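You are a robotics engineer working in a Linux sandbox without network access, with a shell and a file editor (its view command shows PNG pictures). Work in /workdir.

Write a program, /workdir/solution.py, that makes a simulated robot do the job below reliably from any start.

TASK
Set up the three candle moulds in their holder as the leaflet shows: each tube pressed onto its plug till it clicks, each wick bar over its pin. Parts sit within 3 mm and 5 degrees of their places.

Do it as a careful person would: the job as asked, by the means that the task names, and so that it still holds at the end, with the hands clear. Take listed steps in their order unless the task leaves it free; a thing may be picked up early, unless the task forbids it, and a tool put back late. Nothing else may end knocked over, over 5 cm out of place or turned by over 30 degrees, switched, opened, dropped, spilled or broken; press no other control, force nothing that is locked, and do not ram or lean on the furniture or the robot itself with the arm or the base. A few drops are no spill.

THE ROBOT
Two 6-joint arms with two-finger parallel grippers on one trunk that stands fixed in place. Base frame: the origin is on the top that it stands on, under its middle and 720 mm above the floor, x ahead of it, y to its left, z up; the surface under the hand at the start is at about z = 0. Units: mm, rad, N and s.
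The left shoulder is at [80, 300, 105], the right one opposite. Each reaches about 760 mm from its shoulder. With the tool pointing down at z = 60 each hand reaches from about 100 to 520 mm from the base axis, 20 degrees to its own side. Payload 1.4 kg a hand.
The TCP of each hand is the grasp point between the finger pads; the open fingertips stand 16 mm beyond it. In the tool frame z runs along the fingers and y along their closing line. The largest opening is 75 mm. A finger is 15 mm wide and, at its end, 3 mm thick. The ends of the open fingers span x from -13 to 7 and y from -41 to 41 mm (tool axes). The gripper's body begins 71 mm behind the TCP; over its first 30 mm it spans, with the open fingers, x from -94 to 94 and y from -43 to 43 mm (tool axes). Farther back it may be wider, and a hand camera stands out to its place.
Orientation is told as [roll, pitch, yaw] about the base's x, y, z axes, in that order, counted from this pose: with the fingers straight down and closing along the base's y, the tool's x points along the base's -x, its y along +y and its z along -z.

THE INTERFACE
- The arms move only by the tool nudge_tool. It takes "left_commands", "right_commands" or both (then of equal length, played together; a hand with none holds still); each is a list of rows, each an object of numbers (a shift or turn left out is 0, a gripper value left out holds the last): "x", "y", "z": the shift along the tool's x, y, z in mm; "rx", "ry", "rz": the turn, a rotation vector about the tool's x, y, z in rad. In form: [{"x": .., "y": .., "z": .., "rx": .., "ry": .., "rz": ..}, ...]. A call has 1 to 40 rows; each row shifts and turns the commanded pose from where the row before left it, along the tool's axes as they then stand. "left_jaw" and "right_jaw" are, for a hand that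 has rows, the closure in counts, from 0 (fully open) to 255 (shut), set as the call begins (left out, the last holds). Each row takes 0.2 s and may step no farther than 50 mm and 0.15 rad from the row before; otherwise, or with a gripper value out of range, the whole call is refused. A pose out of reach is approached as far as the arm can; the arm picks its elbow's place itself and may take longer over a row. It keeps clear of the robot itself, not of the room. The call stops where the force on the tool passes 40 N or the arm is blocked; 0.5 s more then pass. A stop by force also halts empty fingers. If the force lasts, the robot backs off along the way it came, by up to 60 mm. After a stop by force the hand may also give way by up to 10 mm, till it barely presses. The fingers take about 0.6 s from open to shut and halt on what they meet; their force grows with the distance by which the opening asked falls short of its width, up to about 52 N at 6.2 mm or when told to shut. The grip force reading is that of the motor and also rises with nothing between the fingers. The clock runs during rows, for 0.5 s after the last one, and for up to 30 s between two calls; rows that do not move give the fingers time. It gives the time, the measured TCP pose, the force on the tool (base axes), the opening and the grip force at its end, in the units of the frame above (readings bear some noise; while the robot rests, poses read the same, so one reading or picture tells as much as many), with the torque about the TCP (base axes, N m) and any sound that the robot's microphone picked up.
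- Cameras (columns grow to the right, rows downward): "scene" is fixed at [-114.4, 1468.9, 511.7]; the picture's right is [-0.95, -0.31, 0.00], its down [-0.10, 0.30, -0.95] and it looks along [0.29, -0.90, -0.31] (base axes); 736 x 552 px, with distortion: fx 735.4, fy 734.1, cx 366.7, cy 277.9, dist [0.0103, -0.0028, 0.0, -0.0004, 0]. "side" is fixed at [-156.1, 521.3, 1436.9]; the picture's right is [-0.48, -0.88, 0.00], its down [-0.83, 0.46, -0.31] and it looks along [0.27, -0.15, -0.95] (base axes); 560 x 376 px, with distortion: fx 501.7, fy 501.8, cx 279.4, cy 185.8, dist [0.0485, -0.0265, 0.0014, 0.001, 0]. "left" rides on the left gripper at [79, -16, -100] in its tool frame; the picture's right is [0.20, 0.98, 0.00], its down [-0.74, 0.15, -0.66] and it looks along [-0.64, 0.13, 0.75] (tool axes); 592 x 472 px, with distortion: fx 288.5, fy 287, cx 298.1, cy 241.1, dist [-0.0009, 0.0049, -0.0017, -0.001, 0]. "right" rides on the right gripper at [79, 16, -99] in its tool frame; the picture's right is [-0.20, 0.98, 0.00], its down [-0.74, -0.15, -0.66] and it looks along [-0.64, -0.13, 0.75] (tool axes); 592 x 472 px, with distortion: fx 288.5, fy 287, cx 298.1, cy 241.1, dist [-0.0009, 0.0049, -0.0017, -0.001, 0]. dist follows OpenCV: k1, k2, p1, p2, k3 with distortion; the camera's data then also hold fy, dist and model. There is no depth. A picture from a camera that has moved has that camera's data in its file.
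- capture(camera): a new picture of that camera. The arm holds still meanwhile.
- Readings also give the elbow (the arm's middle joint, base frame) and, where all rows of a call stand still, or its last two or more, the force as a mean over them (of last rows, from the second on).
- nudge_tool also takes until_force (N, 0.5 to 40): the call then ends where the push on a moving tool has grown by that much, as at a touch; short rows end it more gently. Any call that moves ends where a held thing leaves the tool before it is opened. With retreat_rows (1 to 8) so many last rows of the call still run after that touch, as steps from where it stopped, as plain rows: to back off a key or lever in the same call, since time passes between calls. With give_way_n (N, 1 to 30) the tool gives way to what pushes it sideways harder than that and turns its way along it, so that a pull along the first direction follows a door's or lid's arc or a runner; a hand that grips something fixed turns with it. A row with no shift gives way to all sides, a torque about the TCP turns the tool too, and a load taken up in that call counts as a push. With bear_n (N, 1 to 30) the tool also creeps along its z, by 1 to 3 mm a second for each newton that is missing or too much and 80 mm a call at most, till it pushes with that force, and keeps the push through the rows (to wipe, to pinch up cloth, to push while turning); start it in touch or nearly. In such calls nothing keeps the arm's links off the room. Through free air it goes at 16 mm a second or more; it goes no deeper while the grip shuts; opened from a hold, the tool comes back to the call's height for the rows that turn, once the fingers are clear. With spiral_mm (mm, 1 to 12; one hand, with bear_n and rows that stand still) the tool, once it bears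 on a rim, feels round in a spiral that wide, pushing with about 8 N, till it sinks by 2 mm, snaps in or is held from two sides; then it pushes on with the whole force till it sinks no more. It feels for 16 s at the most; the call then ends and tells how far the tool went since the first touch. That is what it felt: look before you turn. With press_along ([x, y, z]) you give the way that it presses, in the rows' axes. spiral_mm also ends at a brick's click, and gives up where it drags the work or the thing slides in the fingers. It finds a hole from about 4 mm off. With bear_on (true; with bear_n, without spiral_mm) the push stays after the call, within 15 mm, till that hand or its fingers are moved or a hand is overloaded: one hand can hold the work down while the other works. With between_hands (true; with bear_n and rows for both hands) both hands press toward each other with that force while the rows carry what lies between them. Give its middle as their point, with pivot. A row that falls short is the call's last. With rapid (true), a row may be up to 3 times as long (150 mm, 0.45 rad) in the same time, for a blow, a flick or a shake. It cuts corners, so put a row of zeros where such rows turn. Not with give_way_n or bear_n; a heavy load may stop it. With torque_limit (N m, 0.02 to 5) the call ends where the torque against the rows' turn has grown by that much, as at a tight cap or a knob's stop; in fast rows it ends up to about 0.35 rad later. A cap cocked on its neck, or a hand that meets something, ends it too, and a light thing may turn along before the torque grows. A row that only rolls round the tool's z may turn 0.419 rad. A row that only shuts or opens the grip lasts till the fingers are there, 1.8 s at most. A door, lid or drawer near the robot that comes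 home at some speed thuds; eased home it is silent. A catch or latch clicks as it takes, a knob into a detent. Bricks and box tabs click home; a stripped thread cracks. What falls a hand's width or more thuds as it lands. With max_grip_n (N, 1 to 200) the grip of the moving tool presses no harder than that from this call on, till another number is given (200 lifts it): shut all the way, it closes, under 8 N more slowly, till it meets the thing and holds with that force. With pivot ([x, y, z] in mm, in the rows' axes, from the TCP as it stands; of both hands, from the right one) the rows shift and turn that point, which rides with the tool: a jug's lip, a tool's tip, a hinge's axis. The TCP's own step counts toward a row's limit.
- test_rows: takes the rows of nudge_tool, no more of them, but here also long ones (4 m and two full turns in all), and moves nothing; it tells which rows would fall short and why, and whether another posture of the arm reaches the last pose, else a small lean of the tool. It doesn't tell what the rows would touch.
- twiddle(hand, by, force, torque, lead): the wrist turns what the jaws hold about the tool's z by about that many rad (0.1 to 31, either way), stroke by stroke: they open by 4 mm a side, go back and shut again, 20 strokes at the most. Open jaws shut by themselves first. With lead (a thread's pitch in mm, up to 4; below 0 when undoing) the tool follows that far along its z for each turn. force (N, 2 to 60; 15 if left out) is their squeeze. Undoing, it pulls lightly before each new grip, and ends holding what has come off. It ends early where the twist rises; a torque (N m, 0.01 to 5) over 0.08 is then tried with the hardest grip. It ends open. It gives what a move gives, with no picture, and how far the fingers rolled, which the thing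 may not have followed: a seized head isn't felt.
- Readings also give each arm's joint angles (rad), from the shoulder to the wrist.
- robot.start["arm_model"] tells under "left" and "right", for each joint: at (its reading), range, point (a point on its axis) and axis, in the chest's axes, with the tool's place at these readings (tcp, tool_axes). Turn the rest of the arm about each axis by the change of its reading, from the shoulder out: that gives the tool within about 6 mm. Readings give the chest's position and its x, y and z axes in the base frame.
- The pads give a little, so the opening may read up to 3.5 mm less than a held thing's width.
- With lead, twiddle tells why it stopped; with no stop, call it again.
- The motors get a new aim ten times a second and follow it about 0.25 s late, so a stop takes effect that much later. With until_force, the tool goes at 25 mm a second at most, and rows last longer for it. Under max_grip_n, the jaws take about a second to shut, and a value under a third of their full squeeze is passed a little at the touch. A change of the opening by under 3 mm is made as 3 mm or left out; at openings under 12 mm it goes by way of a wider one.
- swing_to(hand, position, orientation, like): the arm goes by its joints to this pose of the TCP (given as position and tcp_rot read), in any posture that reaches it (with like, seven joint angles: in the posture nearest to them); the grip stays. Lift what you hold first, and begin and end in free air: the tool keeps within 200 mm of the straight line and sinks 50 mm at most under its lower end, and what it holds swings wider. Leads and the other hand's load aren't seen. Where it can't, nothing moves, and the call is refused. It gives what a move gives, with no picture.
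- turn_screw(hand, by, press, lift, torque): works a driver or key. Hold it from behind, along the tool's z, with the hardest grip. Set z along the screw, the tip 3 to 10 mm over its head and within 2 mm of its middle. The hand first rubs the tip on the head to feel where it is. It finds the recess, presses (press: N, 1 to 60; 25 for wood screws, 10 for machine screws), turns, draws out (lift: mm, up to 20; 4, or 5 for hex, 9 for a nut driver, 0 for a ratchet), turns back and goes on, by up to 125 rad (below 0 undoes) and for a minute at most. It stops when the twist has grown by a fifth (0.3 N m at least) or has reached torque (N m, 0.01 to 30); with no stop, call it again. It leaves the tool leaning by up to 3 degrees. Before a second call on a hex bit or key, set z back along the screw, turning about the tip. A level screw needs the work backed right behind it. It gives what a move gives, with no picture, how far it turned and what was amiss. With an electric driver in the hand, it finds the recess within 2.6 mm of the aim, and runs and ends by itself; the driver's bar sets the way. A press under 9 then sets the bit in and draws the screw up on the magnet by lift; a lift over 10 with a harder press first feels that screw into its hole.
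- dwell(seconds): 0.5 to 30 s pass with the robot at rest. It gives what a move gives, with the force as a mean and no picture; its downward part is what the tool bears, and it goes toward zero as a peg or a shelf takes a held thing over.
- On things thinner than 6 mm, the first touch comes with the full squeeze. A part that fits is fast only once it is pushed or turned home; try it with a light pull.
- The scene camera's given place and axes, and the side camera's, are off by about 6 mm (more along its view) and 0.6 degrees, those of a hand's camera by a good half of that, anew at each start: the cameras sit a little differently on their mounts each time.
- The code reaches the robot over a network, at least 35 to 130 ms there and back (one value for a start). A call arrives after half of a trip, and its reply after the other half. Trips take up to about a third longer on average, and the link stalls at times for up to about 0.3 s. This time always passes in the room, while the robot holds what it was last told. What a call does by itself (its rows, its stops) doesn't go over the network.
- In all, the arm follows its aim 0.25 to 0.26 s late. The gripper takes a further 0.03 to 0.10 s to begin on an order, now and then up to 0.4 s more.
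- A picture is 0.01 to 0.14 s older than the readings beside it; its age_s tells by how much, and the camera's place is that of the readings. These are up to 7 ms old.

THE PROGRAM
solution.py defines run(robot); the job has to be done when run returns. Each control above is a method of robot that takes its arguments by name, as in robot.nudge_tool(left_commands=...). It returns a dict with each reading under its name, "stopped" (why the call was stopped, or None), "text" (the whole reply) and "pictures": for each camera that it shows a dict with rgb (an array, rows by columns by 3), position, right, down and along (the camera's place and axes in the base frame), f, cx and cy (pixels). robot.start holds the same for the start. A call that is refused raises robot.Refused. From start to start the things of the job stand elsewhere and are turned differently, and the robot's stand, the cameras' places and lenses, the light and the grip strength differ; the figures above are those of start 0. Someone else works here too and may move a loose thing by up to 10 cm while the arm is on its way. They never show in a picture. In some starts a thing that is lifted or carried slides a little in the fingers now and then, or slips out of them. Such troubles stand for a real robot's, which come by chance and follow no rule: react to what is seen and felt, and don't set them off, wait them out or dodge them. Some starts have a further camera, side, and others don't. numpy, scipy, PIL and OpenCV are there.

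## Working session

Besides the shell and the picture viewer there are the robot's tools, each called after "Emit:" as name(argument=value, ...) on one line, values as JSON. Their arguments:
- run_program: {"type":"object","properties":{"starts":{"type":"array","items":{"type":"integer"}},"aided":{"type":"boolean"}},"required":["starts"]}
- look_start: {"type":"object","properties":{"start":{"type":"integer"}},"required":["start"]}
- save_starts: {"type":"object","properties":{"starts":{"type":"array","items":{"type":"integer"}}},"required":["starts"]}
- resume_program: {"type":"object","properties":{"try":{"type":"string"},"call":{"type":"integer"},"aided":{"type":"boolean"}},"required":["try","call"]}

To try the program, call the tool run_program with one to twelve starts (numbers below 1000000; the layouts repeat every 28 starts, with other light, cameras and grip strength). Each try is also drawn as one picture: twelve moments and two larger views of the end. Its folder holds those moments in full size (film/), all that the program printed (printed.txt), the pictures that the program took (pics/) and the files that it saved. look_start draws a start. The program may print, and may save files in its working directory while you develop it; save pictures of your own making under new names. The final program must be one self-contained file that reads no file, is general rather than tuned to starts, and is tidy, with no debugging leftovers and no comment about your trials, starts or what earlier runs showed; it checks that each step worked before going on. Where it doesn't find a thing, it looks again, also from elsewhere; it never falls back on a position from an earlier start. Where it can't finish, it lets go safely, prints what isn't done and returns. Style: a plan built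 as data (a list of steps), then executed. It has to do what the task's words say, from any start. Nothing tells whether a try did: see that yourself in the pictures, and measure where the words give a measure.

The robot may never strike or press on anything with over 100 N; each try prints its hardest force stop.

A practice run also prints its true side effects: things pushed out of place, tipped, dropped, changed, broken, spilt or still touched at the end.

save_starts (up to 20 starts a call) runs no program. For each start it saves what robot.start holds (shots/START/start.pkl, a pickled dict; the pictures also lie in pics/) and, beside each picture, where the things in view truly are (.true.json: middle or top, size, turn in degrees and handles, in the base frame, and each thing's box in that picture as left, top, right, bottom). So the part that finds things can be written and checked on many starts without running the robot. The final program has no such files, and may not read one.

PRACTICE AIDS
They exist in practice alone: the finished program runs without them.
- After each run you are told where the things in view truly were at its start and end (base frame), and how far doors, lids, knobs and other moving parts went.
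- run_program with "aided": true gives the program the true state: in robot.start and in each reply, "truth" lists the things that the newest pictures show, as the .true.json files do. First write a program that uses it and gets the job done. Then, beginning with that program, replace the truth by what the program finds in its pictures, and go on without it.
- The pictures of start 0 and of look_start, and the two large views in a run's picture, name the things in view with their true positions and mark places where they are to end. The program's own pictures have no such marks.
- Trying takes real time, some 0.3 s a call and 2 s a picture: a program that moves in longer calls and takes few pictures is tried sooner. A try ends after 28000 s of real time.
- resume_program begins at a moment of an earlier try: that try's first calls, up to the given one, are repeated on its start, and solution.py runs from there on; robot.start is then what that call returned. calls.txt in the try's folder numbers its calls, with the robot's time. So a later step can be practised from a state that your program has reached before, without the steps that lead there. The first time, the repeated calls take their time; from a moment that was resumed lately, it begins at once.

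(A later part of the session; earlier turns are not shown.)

```bash
cd /workdir; cp -r src bak/src_g; cat src/a_geometry.py src/b_robot.py src/c_things.py
```

```text
"""Sets up three candle moulds: plugs into the holder, tubes onto the plugs, bars over the pins.

Lengths are in mm and angles in rad.  A pose is a 4 x 4 matrix; most functions also take stacks of them.
"""
import contextlib
import copy
import functools
import itertools
from collections import namedtuple

import cv2
import numpy as np
from scipy.sparse.csgraph import dijkstra
from scipy.spatial.transform import Rotation

DEG = np.pi / 180
X, Y, Z = range(3)


class Trouble(Exception):
    """A step did not work out, but may do so when it is tried afresh."""


class Blocked(Trouble):
    """An arm does not get to where it is sent."""


class NoWay(Blocked):
    """That is known beforehand, so the arm has not moved."""


# ---------------------------------------------------------------- geometry

def shift(x=0., y=0., z=0.):
    offset = np.stack(np.broadcast_arrays(x, y, z), -1)
    pose = np.tile(np.eye(4), offset.shape[:-1] + (1, 1))
    pose[..., :3, 3] = offset
    return pose


def turn(axis, angle):
    pose = np.tile(np.eye(4), np.shape(angle) + (1, 1))
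    i, j = (axis + 1) % 3, (axis + 2) % 3
    pose[..., i, i] = pose[..., j, j] = np.cos(angle)
    pose[..., j, i] = np.sin(angle)
    pose[..., i, j] = -np.sin(angle)
    return pose


def twist(motion):
    """The pose that a shift and a rotation vector stand for."""
    pose = shift(*np.moveaxis(np.asarray(motion, float)[..., :3], -1, 0))
    pose[..., :3, :3] = Rotation.from_rotvec(np.asarray(motion, float)[..., 3:]).as_matrix()
    return pose


def untwist(pose):
    return np.concatenate([pose[..., :3, 3], Rotation.from_matrix(pose[..., :3, :3]).as_rotvec()], -1)


inverse = np.linalg.inv


def apply(pose, points):
    return points @ np.swapaxes(pose[..., :3, :3], -1, -2) + pose[..., None, :3, 3]


def length(vector):
    return np.linalg.norm(vector, axis=-1)


def unit(vector):
    return vector / np.maximum(length(vector), 1e-9)[..., None]


def apart(a, b):
    """Distance between the origins of two poses."""
    return length(a[..., :3, 3] - b[..., :3, 3])


def between(a, b, shares):
    """Poses on the straight way from a to b."""
    return a @ twist(np.outer(shares, untwist(inverse(a) @ b)))


def least_squares(residual, start, spread, softness, rounds=4):
    """Robust Gauss-Newton with a zero-mean prior.  Gives the solution and the information in the data."""
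    x = np.array(start, float)
    for _ in range(rounds):
        r = residual(x)
        slope = np.array([(residual(x + step) - r) / 1e-4 for step in 1e-4 * np.eye(len(x))]).T
        weight = 1 / (1 + (r / softness) ** 2)
        information = slope.T @ (slope * weight[:, None])
        x -= np.linalg.solve(information + np.diag(spread ** -2.), slope.T @ (weight * r) + x / spread ** 2)
    return x, information


class Solid(namedtuple('Solid', 'pose half')):
    """A box (three half sizes) or a cylinder about z (radius and half height)."""

    def at(self, pose):
        return Solid(pose @ self.pose, self.half)

    def distance(self, points):
        x, y, z = np.moveaxis(np.abs((points - self.pose[:3, 3]) @ self.pose[:3, :3]), -1, 0)
        reach = (x, y, z) if len(self.half) == 3 else (np.sqrt(x * x + y * y), z)
        over = [r - h for r, h in zip(reach, self.half)]
        return np.sqrt(sum(np.maximum(o, 0) ** 2 for o in over)) + np.minimum(np.maximum.reduce(over), 0)

    def corners(self):
        """Points whose convex hull is the solid."""
        if len(self.half) == 3:
            return apply(self.pose, np.array(list(itertools.product((-1, 1), repeat=3))) * self.half)
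        radius, height = self.half
        return apply(self.pose, np.vstack([ring(radius, z, 24)[:, 0] for z in (-height, height)]))


def box(low, high):
    return Solid(shift(*np.add(low, high) / 2), np.subtract(high, low) / 2)


def cylinder(radius, bottom, top):
    return Solid(shift(z=(bottom + top) / 2), (radius, (top - bottom) / 2))


def segment(a, b, count):
    """Samples of a straight edge: for each a point and, a short way along the edge, a second one."""
    a, b = np.array(a, float), np.array(b, float)
    points = a + (np.arange(count)[:, None] + .5) / count * (b - a)
    return np.stack([points, points + .2 * unit(b - a)], 1)


def ring(radius, z, count):
    """Samples of a circular edge about the z axis, in the form that segment gives."""
    angle = np.arange(count)[:, None] * 2 * np.pi / count + np.array([0, .01])
    return np.stack([radius * np.cos(angle), radius * np.sin(angle), 0 * angle + z], -1)


def beads(a, b, radius, count):
    """A row of spheres (x, y, z, radius)."""
    return np.c_[np.linspace(a, b, count), np.full(count, radius)]


def hoop(radius, z, thickness):
    """Spheres on a circle about the z axis."""
    return np.c_[ring(radius, z, 12)[:, 0], np.full(12, thickness)]


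def narrow(room, frames, spheres, solids):
    """Lowers room to the gaps between spheres that ride on these frames and solids, each with an allowance."""
    middle = spheres[:, :3].mean(0)
    reach = np.max(length(spheres[:, :3] - middle) + spheres[:, 3])
    centres, hubs = apply(frames, spheres[:, :3]), apply(frames, middle[None])[:, 0]
    for solid, allowance in solids:
        near = solid.distance(hubs) - reach - allowance < room
        if near.any():
            room[near] = np.minimum(room[near], (solid.distance(centres[near]) - spheres[:, 3]).min(1) - allowance)


# ---------------------------------------------------------------- the robot's build

SIDES = {'left': 1, 'right': -1}
ARM_BASE = np.array([60., 300., 105.])
SHOULDER, UPPER_ARM, FOREARM, WRIST = 20., 264.05, np.array([245., 0., 60.]), 74.
TOOL = np.array([44., 0., 166.3])
DOWN = turn(Y, np.pi)
JOINT_LOW = np.array([-2.583, -1.535, .035, -1.535, .2, -2.059])
JOINT_HIGH = np.array([3.019, 2.059, 3.054, 1.535, 2.94, 2.059])
STIFFNESS = np.array([80., 80., 80., 10., 10., 10.])  # N m per rad
FRICTION = np.array([.25, .65, .55, .55, .4, .5]) * DEG  # by how much a joint trails its aim
MASSES = [(1, (0, 0, 132), 1.4), (2, (130, 0, 50), 1.), (4, (0, 0, 0), .5), (5, (-40, 0, -105), .9)]  # link, place, kg
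WIDEST = 75.


def links(side, q):
    """The frames of the six links; the last one is the tool's."""
    q = np.moveaxis(q, -1, 0)
    steps = [shift(*ARM_BASE * (1, side, 1)) @ turn(Z, -side * q[0]),
             shift(SHOULDER) @ turn(Y, q[1]),
             shift(z=UPPER_ARM) @ turn(Y, q[2] - np.pi / 2),
             shift(*FOREARM) @ turn(Y, q[3] - np.pi / 2),
             shift(z=-WRIST) @ turn(X, side * (q[4] - np.pi / 2)),
             turn(Z, side * q[5]) @ DOWN @ shift(*TOOL)]
    return list(itertools.accumulate(steps, np.matmul))


def joints_for(side, tool):
    """Joint angles for tool poses; NaN where they are out of reach."""
    x, y, z = np.moveaxis(tool[..., :3, 3] - tool[..., :3, :3] @ TOOL - ARM_BASE * (1, side, 1), -1, 0)
    heading = np.arctan2(y, x)
    local = turn(Z, -heading) @ tool @ DOWN
    pitch = np.arctan2(local[..., 0, 2], local[..., 2, 2])
    lean = np.arcsin(np.clip(-local[..., 1, 2], -1, 1))
    roll = np.arctan2(local[..., 1, 0], local[..., 1, 1])
    out, up = np.hypot(x, y) - SHOULDER + WRIST * np.sin(pitch), z + WRIST * np.cos(pitch)
    fore = length(FOREARM)
    cosine = (out ** 2 + up ** 2 - UPPER_ARM ** 2 - fore ** 2) / (2 * UPPER_ARM * fore)
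    bend = np.arccos(np.where(np.abs(cosine) < 1, cosine, np.nan))
    shoulder = np.arctan2(out, up) - np.arctan2(fore * np.sin(bend), UPPER_ARM + fore * np.cos(bend))
    elbow = bend + np.arctan2(FOREARM[Z], FOREARM[X])
    return np.stack([-side * heading, shoulder, elbow, pitch + np.pi - shoulder - elbow,
                     np.pi / 2 + side * lean, side * roll], -1)


def joint_axes(side, frames):
    """A point on each joint's axis, and the axis."""
    points = np.stack([frame[..., :3, 3] for frame in frames[:5] + frames[4:5]], -2)
    columns = [(Z, -side), (Y, 1), (Y, 1), (Y, 1), (X, side), (Z, -side)]
    return points, np.stack([sign * frame[..., :3, axis] for frame, (axis, sign) in zip(frames, columns)], -2)


def joint_torques(side, frames, point, force):
    """Torques (N m) about the joints from a force (N) at a point."""
    origins, axes = joint_axes(side, frames)
    return np.sum(np.cross(point[..., None, :] - origins, force) * axes, -1) / 1000


def weight_torques(side, q):
    frames = links(side, q)
    return sum(joint_torques(side, frames, (frames[link] @ shift(*place))[..., :3, 3], (0, 0, -9.81 * mass))
               * (np.arange(6) <= link) for link, place, mass in MASSES)


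def finger_spheres(opening):
    """Small spheres that cover both fingers; rows give depth, back edge and thickness."""
    rows = [(14.5, -5, 3), (8, -12, 4), (0, -19, 5.5), (-9, -28, 7), (-19, -37, 11), (-31, -49, 16), (-44, -62, 22), (-57, -82, 25)]
    one = np.vstack([beads((6.5 - t / 2, opening / 2 + t / 2, z), (back + t / 2, opening / 2 + t / 2, z), t / 2,
                           int((6.5 - back) / (t + 3)) + 2) for z, back, t in rows])
    return np.vstack([one, one * (1, -1, 1, 1)])


def hand_spheres(side):
    """The gripper's body, its motor and the camera on its stalk, in the tool's frame."""
    return np.vstack([beads((-76, y, -84), (-11, y, -84), 22, 3) for y in (-26, 0, 26)]
                     + [beads((-44, 0, -120), (-44, 0, -165), 35, 3), beads((-5, 0, -116), (62, -14 * side, -118), 11, 5),
                        [(86, -17 * side, -108, 19)]])


def arm_spheres(side, opening):
    """Links, each with spheres that cover it; the fingers come last."""
    return [(1, beads((0, 0, 0), (0, 0, UPPER_ARM), 42, 7)),
            (2, np.vstack([[(18, 0, 38, 44)], beads((55, 0, 60), (245, 0, 60), 38, 6)])),
            (3, beads((0, 0, -45), (66, 0, -70), 37, 3)), (5, hand_spheres(side)), (5, finger_spheres(opening))]


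LINK_BOXES = [(1, box((-38, -42, -35), (38, 42, UPPER_ARM + 40))), (2, box((-30, -40, 20), (280, 40, 98))),
              (3, box((-35, -36, -110), (102, 36, 0))), (5, box((-98, -64, -200), (10, 64, 16))),
              (5, box((0, -34, -130), (104, 34, -90)))]
MAST = [cylinder(57, 0, 44), cylinder(42, 44, 130), cylinder(31, 0, 900).at(shift(-3, 0, 110) @ turn(Y, -.33))]
FEET = [solid.at(shift(ARM_BASE[X], side * ARM_BASE[Y])) for side in SIDES.values()
        for solid in (cylinder(48, 0, 125), box((-38, -102, 0), (38, 102, 10)))]
FLOOR = box((-3e3, -3e3, -1e3), (3e3, 3e3, 0))


def gripper_hulls(opening):
    """Convex shapes, in the tool's frame, that cover what the gripper hides from its own camera."""
    cuts = [[(x, opening / 2 + y, z) for x in (6.3, back) for y in (0, thickness)]
            for z, back, thickness in [(16, -7, 3), (-10, -29, 7.4), (-54, -72, 26), (-69, -90, 26)]]
    fingers = [np.array(a + b) * (1, sign, 1) for a, b in zip(cuts, cuts[1:]) for sign in (-1, 1)]
    return fingers + [box((-94, -46, -112), (9, 46, -60)).corners()]


def camera_mount(side):
    """Where the hand's camera is meant to sit in the tool's frame."""
    right, along = np.array([.2032 * side, .9791, 0]), np.array([-.6429, .1335 * side, .7542])
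    mount = shift(79., -16.4 * side, -99.3)
    mount[:3, :3] = Rotation.from_matrix(np.transpose([right, np.cross(along, right), along])).as_matrix()
    return mount


def finger_outline(opening):
    """Samples of the edges that the fingers show to the hand's camera, in the tool's frame."""
    outer = [(5.8, 3.3, 13), (5.8, 5.6, 0), (5.8, 7.4, -10), (5.8, 10.6, -18), (5.8, 17.8, -35), (5.8, 24.8, -52)]
    inner = [(-8.8, .2, 13), (-14.4, .2, 7), (-24.7, .6, -5), (-38.4, 1.5, -20), (-51.8, 2.4, -35)]
    tip = [(4.2, .7, 18.6), (4.2, 1.8, 18.6)]
    one = np.vstack([segment(a, b, 6) for line in (outer, inner, tip) for a, b in zip(line, line[1:])])
    one += (0, opening / 2, 0)
    return np.vstack([one, one * (1, -1, 1)])


# ---------------------------------------------------------------- the things on the table

Mould = namedtuple('Mould', 'name bar_name pocket_x plug_radius tube_length')
MOULDS = [Mould('stout', 'long', -90., 30., 70.), Mould('middle', 'middle', 0., 25., 100.),
          Mould('slim', 'short', 85., 20., 130.)]
HOLDER_TOP, POCKET_FLOOR, TUBE_WALL = 22., 14., 2.
FLANGE, SPIGOT, PIN_RADIUS, PIN_OVER_TUBE = 13., 23., 1.5, 24.
BAR_WIDTH, BAR_HEIGHT, BAR_FOOT = 14., 17., 7.
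TABLE, RED, WOOD, GREY, GLINT = range(5)  # the colours that are told apart; GLINT is a thin bright line
Holds = namedtuple('Holds', 'poses widths costs seat_costs')


def box_edges(low, high, counts):
    """Samples of a box's edges; counts gives their number along x, y and z."""
    corners = np.array(list(itertools.product(*zip(low, high))), float)
    return np.vstack([segment(a, b, counts[np.argmax(a != b)])
                      for a, b in itertools.combinations(corners, 2) if np.sum(a != b) == 1])


def flanks(radius, bottom, top, eye, count):
    """Samples of the two lines where the side of a cylinder turns away from the eye."""
    half = np.arccos(min(1, radius / np.hypot(eye[X], eye[Y])))
    angles = np.arctan2(eye[Y], eye[X]) + np.array([-half, half])
    return np.vstack([segment((x, y, bottom), (x, y, top), count)
                      for x, y in zip(radius * np.cos(angles), radius * np.sin(angles))])


class Thing:
    """Its shape is given in its own frame: solids that fill it, and the edges that an eye may see."""
    pose = None

    def solids_at(self, pose=None):
        return [solid.at(self.pose if pose is None else pose) for solid in self.solids]

    def hull(self):
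        """Points whose convex hull is the patch of its colour."""
        return np.vstack([solid.corners() for solid in self.solids if min(solid.half) > PIN_RADIUS])

    def shows_heading(self, pose):
        """Whether a turn about the vertical is to be told from its edges."""
        return False

    def shows_rim_only(self, pose):
        return False


class Holder(Thing):
    """The origin lies under the middle pocket, and x points to the slim one."""
    name, colour, seat, is_seated = 'holder', WOOD, np.eye(4), True
    low, high = (-140, -45, 0), (130, 45, HOLDER_TOP)
    solids = [box(low, high)]

    def edges(self, eye):
        rims = [ring(mould.plug_radius + 1, HOLDER_TOP, 40) + (mould.pocket_x, 0, 0) for mould in MOULDS]
        return np.vstack([box_edges(self.low, self.high, (44, 18, 4))] + rims)


class Leaflet(Thing):
    """A board that leans back on a foot; it faces along its -y."""
    name, colour = 'leaflet', GREY
    slope = np.arctan2(265, 136)
    solids = [box((-210, 0, -25), (210, 298, 0)).at(shift(y=-96) @ turn(X, slope)), box((-210, -20, 0), (210, 97, 130))]


class Stack(Thing):
    """Things in their seats, taken as one.  Its frame is the holder's."""

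    def __init__(self, *things):
        self.things, self.name = things, things[-1].name
        self.solids = [solid for thing in things for solid in thing.solids_at(thing.seat)]

    def edges(self, eye):
        return np.vstack([apply(thing.seat, thing.edges(apply(inverse(thing.seat), eye[None])[0])) for thing in self.things])


def only(allowed, cost):
    return np.where(allowed, cost, np.inf)


def joined(*holds):
    return Holds(*map(np.concatenate, zip(*holds)))


class Part(Thing):
    """A loose part.  While it is held, grip is its pose in the tool's frame.

    rests are the ways in which it may lie on the table, and turns the motions that leave it looking the same.
    holds are poses of the tool in its frame; each has a cost, and a further one for putting the part in its seat.
    askew are errors of its pose that the closing fingers put right, each with a cost.
    seat is its place in the holder's frame, on the stack called base.  It comes down there from the height lift,
    its tip meets the base at the height entry unless it is lined up, and it is let go at the height release.
    push is the force that it may need to go home, and ledge tells that it may hang on a step on its way down.
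    leeway is how far it may then seem to be off: sideways, in height, in tilt and in heading.
    """
    grip, is_round, is_seated, is_upset = None, True, False, False
    tip, release, back_off, askew, push, ledge = np.eye(4), 0., 55., [(np.eye(4), 0.)], 0., False

    def __init__(self, mould):
        self.mould, self.tube_radius = mould, mould.plug_radius - 2

    def holds_across(self, width, heights, tilts, ahead, frame=np.eye(4), cost=0.):
        """The fingers close on the frame's z axis, this far beyond the TCP, and lean away from the camera by the tilt."""
        height, tilt = np.array(list(itertools.product(heights, tilts))).T
        poses = frame @ shift(z=height) @ turn(Y, -tilt * DEG) @ DOWN @ shift(z=-ahead)
        room = np.full(len(poses), 50.)
        for side in SIDES.values():
            narrow(room, poses, hand_spheres(side), [(solid, 0) for solid in self.solids])
        costs, seat_costs = self.judge(height, tilt)
        return Holds(*(column[room > 3] for column in (poses, np.full(len(poses), width), costs + cost, seat_costs + cost)))

    def widest_in_seat(self, width):
        """How far jaws that close on this width may open while it is in its seat."""
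        return WIDEST

    def resting(self, rotation):
        """Its pose on the table when it is turned so."""
        return shift(z=-min(solid.corners()[:, Z].min() for solid in self.solids_at(rotation))) @ rotation

    def upset(self):
        """From now on it may also lie as it would after a fall."""
        if not self.is_upset:
            rests, holds = self.fallen()
            self.rests, self.holds, self.is_upset = self.rests + rests, joined(self.holds, *holds), True

    def fallen(self):
        return [], []

    def sits_well(self, offset):
        return all(np.abs([length(offset[:2]), offset[2], length(offset[3:5]), offset[5]]) < self.leeway)

    def spheres(self, pose):
        return np.c_[apply(pose, self.beads[:, :3]), self.beads[:, 3]]

    def shows_heading(self, pose):
        return not self.is_round or abs(pose[Z, Z]) < .9

    def stray(self, a, b):
        """By how much two of its poses differ, at its worst point."""
        points = self.hull()
        if self.is_round:
            points = np.outer([points[:, Z].min(), points[:, Z].max()], np.eye(3)[Z])
        return length(apply(a, points) - apply(b, points)).max()

    def is_propped(self, pose):
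        return self.stray(pose, self.rested(pose)) > 2

    def rested(self, pose):
        """The nearest pose in which it rests on the table."""
        rests = (np.array(self.rests)[:, None] @ self.turns).reshape(-1, 4, 4)
        rest = rests[np.argmax(rests[:, Z, :3] @ pose[Z, :3])]
        (a, b), (c, d) = (pose @ inverse(rest))[:2, :2]
        return shift(*pose[:2, 3]) @ turn(Z, np.arctan2(c - b, a + d)) @ rest


class Plug(Part):
    """The origin is the middle of its underside, and z runs up the pin."""
    colour, lift, entry, back_off, ledge = RED, 35., HOLDER_TOP - POCKET_FLOOR, 45., True
    turns, leeway = turn(Z, np.arange(0, 360, 15) * DEG), (2.5, 2.2, 3 * DEG, np.inf)

    def __init__(self, mould, holder):
        super().__init__(mould)
        self.name, self.seat, self.base = f'{mould.name} plug', shift(mould.pocket_x, 0, POCKET_FLOOR), Stack(holder)
        self.height = FLANGE + mould.tube_length + PIN_OVER_TUBE
        radius = mould.plug_radius
        self.solids = [cylinder(radius, 0, FLANGE), cylinder(radius - 4.5, FLANGE, 20), cylinder(radius - 6, 20, SPIGOT),
                       cylinder(PIN_RADIUS, SPIGOT, self.height)]
        self.beads = np.vstack([hoop(radius - 8, 10, 11), beads((0, 0, 20), (0, 0, self.height), 4, 20)])
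        self.rests = [np.eye(4)]
        self.holds = self.holds_across(2 * PIN_RADIUS, self.height - np.array([15, 35, 55]), range(-50, 81, 10), 0)

    def fallen(self):
        lying = self.resting(turn(Y, np.pi / 2 + np.arctan2(self.mould.plug_radius - 1, self.height - FLANGE)))
        return [lying, turn(Z, np.pi) @ lying], [self.holds_across(2 * PIN_RADIUS, [46], range(-90, 91, 10), 8, cost=3)]

    def judge(self, height, tilt):
        return height / 40, only((tilt > -35) & (tilt < 55), np.abs(tilt - 12) / 12)

    def edges(self, eye):
        radius = self.mould.plug_radius
        return np.vstack([ring(radius, 1, 48), ring(radius, FLANGE, 48), ring(radius - 4.5, 20, 48),
                          flanks(radius, 2, FLANGE - 1, eye, 5), flanks(PIN_RADIUS, 30, self.height - 5, eye, 22)])


class Tube(Part):
    """The origin is its middle, and z is its axis."""
    colour, entry, push, has_clicked = GREY, SPIGOT - FLANGE, 28., False
    turns = np.vstack([Plug.turns, Plug.turns @ DOWN])

    def __init__(self, plug):
        super().__init__(plug.mould)
        self.name, self.half = f'{self.mould.name} tube', self.mould.tube_length / 2
        self.seat, self.base = plug.seat @ shift(z=FLANGE + self.half), Stack(*plug.base.things, plug)
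        self.lift, self.tip = 2 * self.half + PIN_OVER_TUBE + 15, shift(z=-self.half)
        self.solids = [cylinder(self.tube_radius, -self.half, self.half)]
        self.beads = np.vstack([hoop(self.tube_radius - 6, z, 8) for z in np.linspace(5 - self.half, self.half - 5, 9)])
        self.rests = [self.resting(np.eye(4)), self.resting(turn(Y, np.pi / 2))]
        self.holds = joined(self.holds_across(2 * self.tube_radius, np.arange(self.half - 20, -4, -10.), range(-90, 91, 8), 4),
                            self.holds_across(2 * self.tube_radius, [0, self.half - 20], range(-90, 91, 15), 12, cost=12))

    @property
    def leeway(self):
        """Before its click a tube stands about 2.4 mm too high."""
        return 3, 2.5 if self.has_clicked else 1., 3 * DEG, np.inf

    def judge(self, height, tilt):
        return np.abs(height) / 40, only((tilt > 0) & (tilt < 65), np.abs(tilt - 14) / 6 + np.maximum(0, tilt - 40))

    def shows_rim_only(self, pose):
        """Standing, its side mirrors the table."""
        return not self.shows_heading(pose)

    def edges(self, eye):
        return np.vstack([ring(self.tube_radius - wall, z, 48) for z in (-self.half, self.half) for wall in (0, TUBE_WALL)]
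                         + [flanks(self.tube_radius, 2 - self.half, self.half - 2, eye, 30)])


class Bar(Part):
    """The origin lies under the hole, level with the soles of its feet, and x runs along it."""
    colour, is_round, lift, entry, release, back_off = WOOD, False, PIN_OVER_TUBE + 14, PIN_OVER_TUBE, 3., 32.
    turns, tip, leeway = turn(Z, np.array([0, np.pi])), shift(z=BAR_FOOT), (3, 2.5, 4 * DEG, 3 * DEG)
    askew = [(shift(z=12) @ turn(Z, yaw * DEG) @ turn(X, roll * DEG) @ shift(z=-12), 9. * (abs(yaw) + abs(roll)) / 20)
             for yaw in (0, -24, 24) for roll in (0, -18, 18)]

    def __init__(self, plug, tube):
        super().__init__(plug.mould)
        self.name, self.span = f'{self.mould.bar_name} bar', 2 * self.mould.plug_radius + 14
        self.seat, self.base = tube.seat @ shift(z=tube.half - BAR_FOOT), Stack(plug, tube)
        x, y = self.span / 2, BAR_WIDTH / 2
        self.solids = [box((-x, -y, BAR_FOOT), (x, y, BAR_HEIGHT)),
                       box((-x, -y, 0), (8 - x, y, BAR_FOOT)), box((x - 8, -y, 0), (x, y, BAR_FOOT))]
        self.beads = beads((6 - x, 0, 9), (x - 6, 0, 9), 11, 8)
        self.rests = [np.eye(4)]
        profile = [(x, BAR_HEIGHT), (x, 0), (x - 6.5, 0), (x - 8, 4), (x - 8, BAR_FOOT)]
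        profile += [(-along, up) for along, up in profile[::-1]]
        lines = [((a[0], side, a[1]), (b[0], side, b[1])) for side in (-y, y) for a, b in zip(profile, np.roll(profile, 1, 0))]
        lines += [((a[0], -y, a[1]), (a[0], y, a[1])) for a in profile]
        self.samples = np.vstack([segment(a, b, int(length(np.subtract(a, b)) ** .5 * 2)) for a, b in lines]
                                 + [ring(2.3, z, 12) for z in (BAR_FOOT, BAR_HEIGHT)])
        self.fits_lengthwise, tilts = self.span < WIDEST - 8, range(-50, 66, 5)
        self.holds = self.holds_across(BAR_WIDTH, [15], tilts, 10)
        if self.fits_lengthwise:
            self.holds = joined(self.holds, self.holds_across(self.span, [12], tilts, 10, turn(Z, np.pi / 2)))

    def fallen(self):
        """It is turned upright about its length if the fingers span that, and else by standing it on one end."""
        tilts = [quarter + tilt for quarter in range(-180, 180, 90) for tilt in (0, 20, 33, 40, 45, 50, 57, 70)]
        holds = [self.holds_across(BAR_HEIGHT - BAR_FOOT, [0], tilts, 15, shift(z=12) @ turn(X, np.pi / 2), 3)]
        holds += [self.holds_across(BAR_WIDTH, [0], tilts, 15, shift(end * (self.span / 2 - 9), 0, 12 - 2 * abs(end)), 3)
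                  for end in (-1, 0, 1)]
        if self.fits_lengthwise:
            holds += [self.holds_across(self.span, [0], tilts, 15, shift(z=10) @ turn(Z, np.pi / 2), 3)]
        rotations = [turn(axis, angle * DEG) for axis, angle in ((X, 90), (X, -90), (Y, 90), (Y, -90), (X, 180))]
        return [self.resting(rotation) for rotation in rotations], holds

    def widest_in_seat(self, width):
        """Fingertips beside the bar may dip into the tube, and have to stay clear of its wall."""
        return WIDEST if width > self.span - 5 else 2 * (self.tube_radius - TUBE_WALL) - 12

    def judge(self, height, tilt):
        return np.minimum(np.abs(tilt - 10) / 15, 4), only(np.abs(tilt) < 66, 0)

    def edges(self, eye):
        return self.samples
```

```bash
cd /workdir; cat src/d_vision.py
```

```text
# ---------------------------------------------------------------- seeing

ACROSS = np.array([[0, 1], [-1, 0]])
CONTRASTS = np.array([[1, 1, 1], [6, -6, 0], [0, 4.5, -4.5]]).T / 3  # brightness and two differences of colour
MAP_STEP = 4.
MAP_X, MAP_Y = np.arange(-400, 1000, MAP_STEP), np.arange(-1000, 1000, MAP_STEP)
MAP = np.stack(np.meshgrid(MAP_X, MAP_Y), -1)


class Fit(namedtuple('Fit', 'pose support count merit information')):
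    """support is the share of a thing's edges that the picture shows; merit also weighs their number and the odds of the pose."""

    @property
    def is_good(self):
        return self.support > .52 and self.merit > 2


def ramp(value, low, high):
    return np.clip((value - low) / (high - low), 0, 1)


def surprise(deviations):
    """What it costs a fit to lie so many standard deviations off; even far ones do occur."""
    return 1.6 * np.log1p(np.sum(deviations ** 2, -1) / 6)


def camera_pose(picture):
    pose = shift(*picture['position'])
    pose[:3, :3] = Rotation.from_matrix(np.transpose([picture[k] for k in ('right', 'down', 'along')])).as_matrix()
    return pose


def sample(image, pixels, outside=cv2.BORDER_CONSTANT):
    return cv2.remap(image, pixels.astype(np.float32), None, cv2.INTER_LINEAR, borderMode=outside)


class Shot:
    """A picture with its camera's pose.  In free, the pixels that show the robot are cleared."""
    arm = None

    def __init__(self, picture, pose):
        self.rgb, self.pose = picture['rgb'], pose
        self.focal = np.array([picture['f'], picture.get('fy', picture['f'])])
        self.centre = np.array([picture['cx'], picture['cy']])
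        self.distortion = np.array(picture.get('dist', [0.] * 5))
        self.free = np.ones(self.rgb.shape[:2], np.uint8)
        self.free[:3] = 0
        self.colours = self.tell_colours()

    def place(self):
        """Sets a hand camera's pose and the gripper's shadow in its picture from the arm's calibration."""
        self.pose = self.arm.camera(self.read)
        self.tool = self.pose @ inverse(self.arm.mount)
        self.free = self.unobstructed
        self.free = self.without([apply(self.tool, hull) for hull in gripper_hulls(self.opening)], 3)

    def project(self, points):
        """Pixels of points in the base frame; those behind the camera land far outside the picture."""
        local = (points - self.pose[:3, 3]) @ self.pose[:3, :3]
        x, y = np.moveaxis(np.clip(local[..., :2] / np.maximum(local[..., 2:], 1e-3), -100, 100), -1, 0)
        k1, k2, p1, p2, k3 = self.distortion
        r = np.minimum(x * x + y * y, 2)
        gain = 1 + r * (k1 + r * (k2 + r * k3))
        u, v = np.clip(x, -1.5, 1.5), np.clip(y, -1.5, 1.5)
        return np.stack([x * gain + 2 * p1 * u * v + p2 * (r + 2 * u * u),
                         y * gain + 2 * p2 * u * v + p1 * (r + 2 * v * v)], -1) * self.focal + self.centre

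    def ray(self, pixel):
        return self.pose[:3, :3] @ np.append((pixel - self.centre) / self.focal, 1)

    def pixel_size(self, points):
        return length(points - self.pose[:3, 3]) / self.focal[0]

    def shows(self, points):
        return sample(self.free, self.project(points)[None])[0] > 0

    def tell_colours(self):
        """How well each pixel matches each colour (0 to 255), judged against the table's green."""
        red, green, blue = cv2.split(np.log(cv2.GaussianBlur(self.rgb.astype(np.float32), (0, 0), 1.) + 8))
        tints = np.dstack([red - green, blue - green, green])
        seen = sample(tints, self.project(np.dstack([MAP, 0 * MAP[..., 0]])[::2, ::2])).reshape(-1, 3)
        seen = np.vstack([seen[(seen[:, 0] < -.03) & (seen[:, 1] < -.1) & (seen[:, 1] > -.42)], [(-.16, -.25, 4.8)] * 30])
        u, v, light = np.moveaxis(tints - np.median(seen, 0).astype(np.float32), -1, 0)
        is_red = ramp(u + .5 * v, .55, .8)
        warm = ramp(u - .6 * v, .22, .34) * ramp(u, .13, .25)
        off_table = ramp(u + .4 * v, .08, .17)
        pale = np.log(cv2.GaussianBlur(self.rgb[..., ::2].mean(2, dtype=np.float32), (0, 0), .6) + 12)
        ridge = cv2.morphologyEx(pale, cv2.MORPH_TOPHAT, cv2.getStructuringElement(cv2.MORPH_ELLIPSE, (9, 9)))
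        shares = [(1 - off_table) * (1 - warm) * ramp(v, -.3, -.2), is_red, warm * (1 - is_red),
                  off_table * (1 - warm) * ramp(light, -.75, -.45), ramp(cv2.dilate(ridge, np.ones((3, 3))), .1, .3)]
        return [(255 * share).astype(np.uint8) for share in shares]

    def outline(self, points):
        return cv2.convexHull(self.project(points).astype(np.float32))[:, 0]

    def without(self, hulls, margin):
        """A copy of free in which these convex shapes are cleared as well, with a margin in pixels."""
        free = self.free.copy()
        for points in hulls:
            depth = (points - self.pose[:3, 3]) @ self.pose[:3, Z] - 12
            ahead = depth > 0
            if ahead.any():
                share = depth[ahead, None] / (depth[ahead, None] - depth[~ahead])
                cuts = points[ahead, None] + share[..., None] * (points[~ahead] - points[ahead, None])
                polygon = np.round(self.outline(np.vstack([points[ahead], cuts.reshape(-1, 3)]))).astype(np.int32)
                cv2.fillConvexPoly(free, polygon, 0)
                cv2.polylines(free, [polygon], True, 0, 2 * margin + 1)
        return free

    def lay_out(self, samples):
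        """For edge samples: their pixels, their directions, and weights that let each stretch of a line count once."""
        pixels = self.project(samples)
        along, pixels = unit(pixels[:, 1] - pixels[:, 0]), pixels[:, 0]
        ahead, aside = (np.sum((pixels[:, None] - pixels) * way, -1) for way in (along, along @ ACROSS))
        return pixels, along, 1 / np.sum(np.exp(-(aside / 1.5) ** 2 - (ahead / 22) ** 2) * (along @ along.T) ** 8, 0)

    def find_edges(self, samples, reach):
        """Looks across each edge sample for a step in colour.  Gives which have one, its pixel and the normal."""
        pixels = self.project(samples)
        along = unit(pixels[:, 1] - pixels[:, 0])
        normal, pixels = along @ ACROSS, pixels[:, 0]
        offsets = np.arange(-reach - 1.5, reach + 1.6, .5)
        lines = pixels[:, None] + offsets[:, None] * normal[:, None]
        image = self.rgb.astype(np.float32)
        profile = sum(sample(image, lines + k * along[:, None], cv2.BORDER_REPLICATE) for k in (-1.6, -.5, .5, 1.6)) / 4
        profile = profile @ CONTRASTS / (profile.mean((1, 2)) + 12)[:, None, None]
        profile = (profile[:, :-2] + 2 * profile[:, 1:-1] + profile[:, 2:]) / 4
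        step, offsets = length(profile[:, 3:] - profile[:, :-3]), offsets[3:-4] + .25
        before, at, after = step[:, :-2], step[:, 1:-1], step[:, 2:]
        peaks = at * (at >= before) * (at > after)
        best = np.arange(len(at)), np.argmax(np.minimum(peaks, .3) * np.exp(-.5 * (offsets / reach) ** 2), 1)
        offset = offsets[best[1]] + .25 * np.clip((before - after)[best] / np.minimum((before + after - 2 * at)[best], -1e-6), -1, 1)
        found = peaks[best] > .07
        return found, (pixels + offset[:, None] * normal)[found], normal[found]

    def edge_maps(self):
        """For each of eight directions, the thin lines where the colour steps across it."""
        image = np.log(cv2.GaussianBlur(self.rgb.astype(np.float32), (0, 0), .9) + 16) @ CONTRASTS.astype(np.float32)
        x, y = (cv2.Sobel(image, -1, *order, scale=1 / 8) for order in ((1, 0), (0, 1)))
        cosine, sine = np.sum(x * x - y * y, 2), np.sum(2 * x * y, 2)
        angle, step = np.arctan2(sine, cosine) / 2, np.hypot(sine, cosine) ** .5
        pixels, normal = np.indices(step.shape)[::-1].transpose(1, 2, 0), np.dstack([np.cos(angle), np.sin(angle)])
        lines = ramp(step, .025, .08) * (step >= sample(step, pixels + normal)) * (step >= sample(step, pixels - normal))
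        return [lines * ramp(np.abs(np.cos(angle - k * np.pi / 8)), .45, .2) for k in range(8)]

    def visible_edges(self, thing, pose, others):
        """The samples of a thing's edges, in its own frame, that nothing hides."""
        eye = self.pose[:3, 3]
        samples = thing.edges(apply(inverse(pose), eye[None])[0])
        points = apply(pose, samples[:, 0])
        clear = self.shows(points)
        if self.arm:
            size = self.rgb.shape[1::-1]
            clear |= (apply(inverse(self.tool), points)[:, X] > 9) & (length(points - self.tool[:3, 3]) < 70) & np.all(
                np.abs(self.project(points) - np.divide(size, 2)) < np.divide(size, 2) - 4, 1)
        travel = np.r_[.4, 1, 2, 3.5, 5.5, np.arange(8, 230, 6.)]
        sight = points[:, None] + travel[:, None] * unit(eye - points)[:, None]
        within = travel < length(eye - points)[:, None]
        for solids, margin in ((thing.solids_at(pose), -.04), (others, np.where(travel < 12, -.04, 1.5))):
            for solid in solids:
                clear &= ~np.any((solid.distance(sight) < margin) & within, 1)
        return samples[clear]

    def fit(self, thing, pose, spread, others=(), frame=None, reaches=(5, 3, 2, 2), motion=np.zeros(6)):
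        """Moves a thing onto its edges in the picture, beginning with this motion.

        It is likely to leave the given pose by about spread, along and about the axes of frame.
        """
        frame = shift(*pose[:3, 3]) if frame is None else frame
        inner = inverse(frame) @ pose
        for reach in reaches:
            samples = self.visible_edges(thing, frame @ twist(motion) @ inner, others)
            if len(samples) < 12:
                return Fit(pose, 0, 0, -np.inf, None)
            found, pixels, normal = self.find_edges(apply(frame @ twist(motion) @ inner, samples), reach)
            points = apply(inner, samples[found, 0])

            def residual(x):
                return np.sum((self.project(apply(frame @ twist(x), points)) - pixels) * normal, 1) / .6

            motion, information = least_squares(residual, motion, spread * max(1, length(motion / spread) / 2.5), reach / 2.5)
        pose, hits = frame @ twist(motion) @ inner, np.abs(residual(motion)) < 1.5
        weights = self.lay_out(apply(pose, samples))[2]
        support = weights[found][hits].sum() / weights.sum()
        return Fit(pose, support, hits.sum(), weights.sum() * (support - .4) - surprise(motion / spread), information)

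    def guesses(self, thing, pose, spread, others, frame):
        """A few motions that bring a thing near edges in the picture: a swarm of them is bred on ever sharper maps."""
        samples, random = apply(pose, self.visible_edges(thing, pose, others)), np.random.default_rng(0)
        _, along, weights = self.lay_out(samples)
        chosen = np.searchsorted(np.cumsum(weights), (np.arange(100) + .5) / 100 * weights.sum())
        points, along = apply(inverse(frame), samples[chosen, 0]), along[chosen]
        directions = np.round(np.arctan2(along[:, 1], along[:, 0]) * 8 / np.pi).astype(int) % 8
        ends = self.project(apply(frame @ twist(np.vstack([np.diag(spread), np.zeros(6)])), points))
        slope = np.sum((ends[:6] - ends[6]) * (along @ ACROSS), -1) / 10
        swarm, maps = random.normal(size=(2400, 6)) * np.linspace(.5, 4, 2400)[:, None], self.edge_maps
        for blur in (5, 3, 2, 1.2, 1.2):
            pixels = self.project(apply(frame @ twist(swarm * spread), points))
            merit = -surprise(swarm)
            for k in set(directions):
                nearness = np.minimum(2.5 * blur * cv2.GaussianBlur(maps[k], (0, 0), blur), 1)
                merit += sample(nearness, pixels[:, directions == k]).sum(1) * weights.sum() / 100
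            swarm, best = swarm[np.argsort(-merit)], []
            while len(best) < 30 and len(swarm):
                best.append(swarm[0])
                swarm = swarm[length((swarm - swarm[0]) @ slope) > blur]
            steps = np.linalg.cholesky(inverse(slope @ slope.T * 3 / blur ** 2 + np.eye(6)))
            swarm = np.vstack([best, np.repeat(best, 40, 0) + random.normal(size=(40 * len(best), 6)) @ steps.T])
        return best[:4] * spread

    def best_fit(self, thing, pose, spread, others, frame=None):
        """Fits from the given pose and, unless that fit is beyond doubt, from wherever else the thing may be."""
        frame = shift(*pose[:3, 3]) if frame is None else frame
        if frame[Z, Z] == 1 and not thing.shows_heading(pose):
            spread = spread * [1, 1, 1, 1, 1, .02]
        fits = [self.fit(thing, pose, spread, others, frame)]
        if fits[0].information is not None and fits[0].support < .85:
            fits += [self.fit(thing, pose, spread, others, frame, (2, 2, 2), motion)
                     for motion in self.guesses(thing, pose, spread, others, frame)]
        return max(fits, key=lambda fit: fit.merit)

    def overlap(self, thing, poses, free, reach=0):
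        """Slides each pose level by up to reach (mm) to where its silhouette best fills a patch of its colour.

        Gives the best overlap (0 to 1) and its pose.
        """
        if thing.shows_rim_only(poses[0]):
            return self.rim_overlap(thing, poses[0], free, reach)
        hull, best = thing.hull(), (0., poses[0])
        colour = self.colours[thing.colour] * free
        for pose in poses:
            points = apply(pose, hull)
            middle = points.mean(0)
            polygon, size = self.outline(points), self.pixel_size(middle)
            if np.ptp(polygon, axis=0).max() > 900:
                continue
            band, slack = int(np.clip(11 / size, 4, 14)), int(reach / size)
            corner = np.floor(polygon.min(0)).astype(int) - band
            inside = np.zeros(np.ceil(polygon.max(0) - corner + band + 1).astype(int)[::-1], np.uint8)
            cv2.fillConvexPoly(inside, np.round(16 * (polygon - corner)).astype(np.int32), 1, shift=4)
            around = cv2.dilate(inside, np.ones((2 * band + 1,) * 2))
            move, extent = np.c_[np.eye(2), slack - corner], tuple(np.add(inside.shape[::-1], 2 * slack))
            patch, window = (cv2.warpAffine(image, move, extent) for image in (colour, free))
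            hit, near, seen = (cv2.matchTemplate(a, b, cv2.TM_CCORR) for a, b in ((patch, inside), (patch, around), (window, inside)))
            score = hit / (255 * (.75 * seen + .25 * inside.sum()) + near - hit + 1)
            row, column = np.unravel_index(np.argmax(score), score.shape)
            if score[row, column] > best[0]:
                rays = [self.ray(self.project(middle) + offset) for offset in ((0, 0), (column - slack, row - slack))]
                old, new = (ray * (middle[Z] - self.pose[Z, 3]) / min(ray[Z], -.05) for ray in rays)
                best = float(score[row, column]), shift(*(new - old)[:2]) @ pose
        return best

    def locate(self, part, pose, free):
        """Slides and turns a part on the table, first widely and then finely, to where its colour is."""
        for reach, headings in ((30 + np.ptp(part.hull(), axis=0).max() / 5, np.arange(0, 180, 12)), (14, np.arange(-8, 9, 4))):
            poses = np.repeat([pose], len(headings), 0)
            poses[:, :3, :3] = turn(Z, headings * DEG)[:, :3, :3] @ pose[:3, :3]
            overlap, pose = self.overlap(part, poses if part.shows_heading(pose) else [pose], free, reach)
        return overlap, pose

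    def rim_overlap(self, tube, pose, free, reach):
        """Like overlap, for the glint on the rim of a standing tube."""
        rim, beside = rim_pattern(tube, 1.)
        steps = np.arange(-(len(rim) // 2) - int(reach), len(rim) // 2 + int(reach) + 1.)
        pixels = self.project(pose[:3, 3] + np.dstack(np.meshgrid(steps, steps, tube.half)))
        glint, window = (sample(image, pixels).astype(np.float32) for image in (self.colours[GLINT] * free, free))
        hit, near, seen = (cv2.matchTemplate(a, b, cv2.TM_CCORR) for a, b in ((glint, rim), (glint, beside), (window, rim)))
        score = (hit - .7 * near) / (255 * (.75 * seen + .25))
        row, column = np.unravel_index(np.argmax(score), score.shape)
        return float(score[row, column]), shift(column - int(reach), row - int(reach)) @ pose


def rim_pattern(tube, step):
    """Weights for a tube's rim, and for the bands beside it, on a grid with this step."""
    steps = step * np.arange(-int((tube.tube_radius + 9) / step), int((tube.tube_radius + 9) / step) + 1)
    away = np.abs(np.hypot(steps, steps[:, None]) - tube.tube_radius + TUBE_WALL / 2)
    return [(band / band.sum()).astype(np.float32) for band in (ramp(away, step, 0), (away > 6) & (away < 9.5))]


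def colour_map(shots, colour, height, frees=None):
    """From above: the share of the shots that show this colour at this height, and how well they see the place."""
    points = np.dstack([MAP, np.full(MAP.shape[:2], height)])
    votes = weights = np.zeros(MAP.shape[:2])
    for shot, free in zip(shots, frees or [shot.free for shot in shots]):
        pixels, size = shot.project(points), shot.pixel_size(points)
        weight = sample(free, pixels) * np.clip((shot.pose[Z, 3] - height) / (size * shot.focal[0]), 0, 1) / np.maximum(size, 1.2) ** 2
        votes, weights = votes + weight * sample(shot.colours[colour], pixels) / 255, weights + weight
    return (votes / (weights + .004)).astype(np.float32), weights


def best_place(shots, probes, headings):
    """Finds a big thing.  Each probe gives a colour, a height, a weight and a rectangle in the thing's frame."""
    maps = {key: colour_map(shots, *key)[0] for key in {probe[:2] for probe in probes}}
    cells, best = np.stack(np.meshgrid(*[np.arange(-70, 71) * MAP_STEP] * 2), -1), (-np.inf, None)
    for heading in headings:
        local, kernels = cells @ turn(Z, heading)[:2, :2], dict.fromkeys(maps, 0)
        for colour, height, weight, low, high in probes:
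            inside = np.all((local >= low) & (local <= high), -1)
            kernels[colour, height] += weight * inside / inside.sum()
        score = sum(cv2.filter2D(maps[key], -1, kernels[key], borderType=cv2.BORDER_CONSTANT) for key in maps)
        cell = np.unravel_index(np.argmax(score), score.shape)
        if score[cell] > best[0]:
            best = score[cell], shift(*MAP[cell]) @ turn(Z, heading)
    return best


HOLDER_PROBES = [(WOOD, 18, 2.2, (-135, -45), (135, 45)), (WOOD, 18, -2.6, (-175, -85), (175, 85)),
                 (TABLE, 18, .5, (-135, 60), (135, 100)), (TABLE, 18, .5, (-135, -100), (135, -60))]
LEAFLET_PROBES = [(TABLE, 0, .3, (-210, -130), (210, -106))] + [
    probe for z in (25, 135, 240) for y in [-96 + z / np.tan(Leaflet.slope)]
    for probe in ((GREY, z, .25, (-205, y - 4), (205, y + 4)),
                  (GREY, z, -.06, (-260, y - 4), (-220, y + 4)), (GREY, z, -.06, (220, y - 4), (260, y + 4)))]
```

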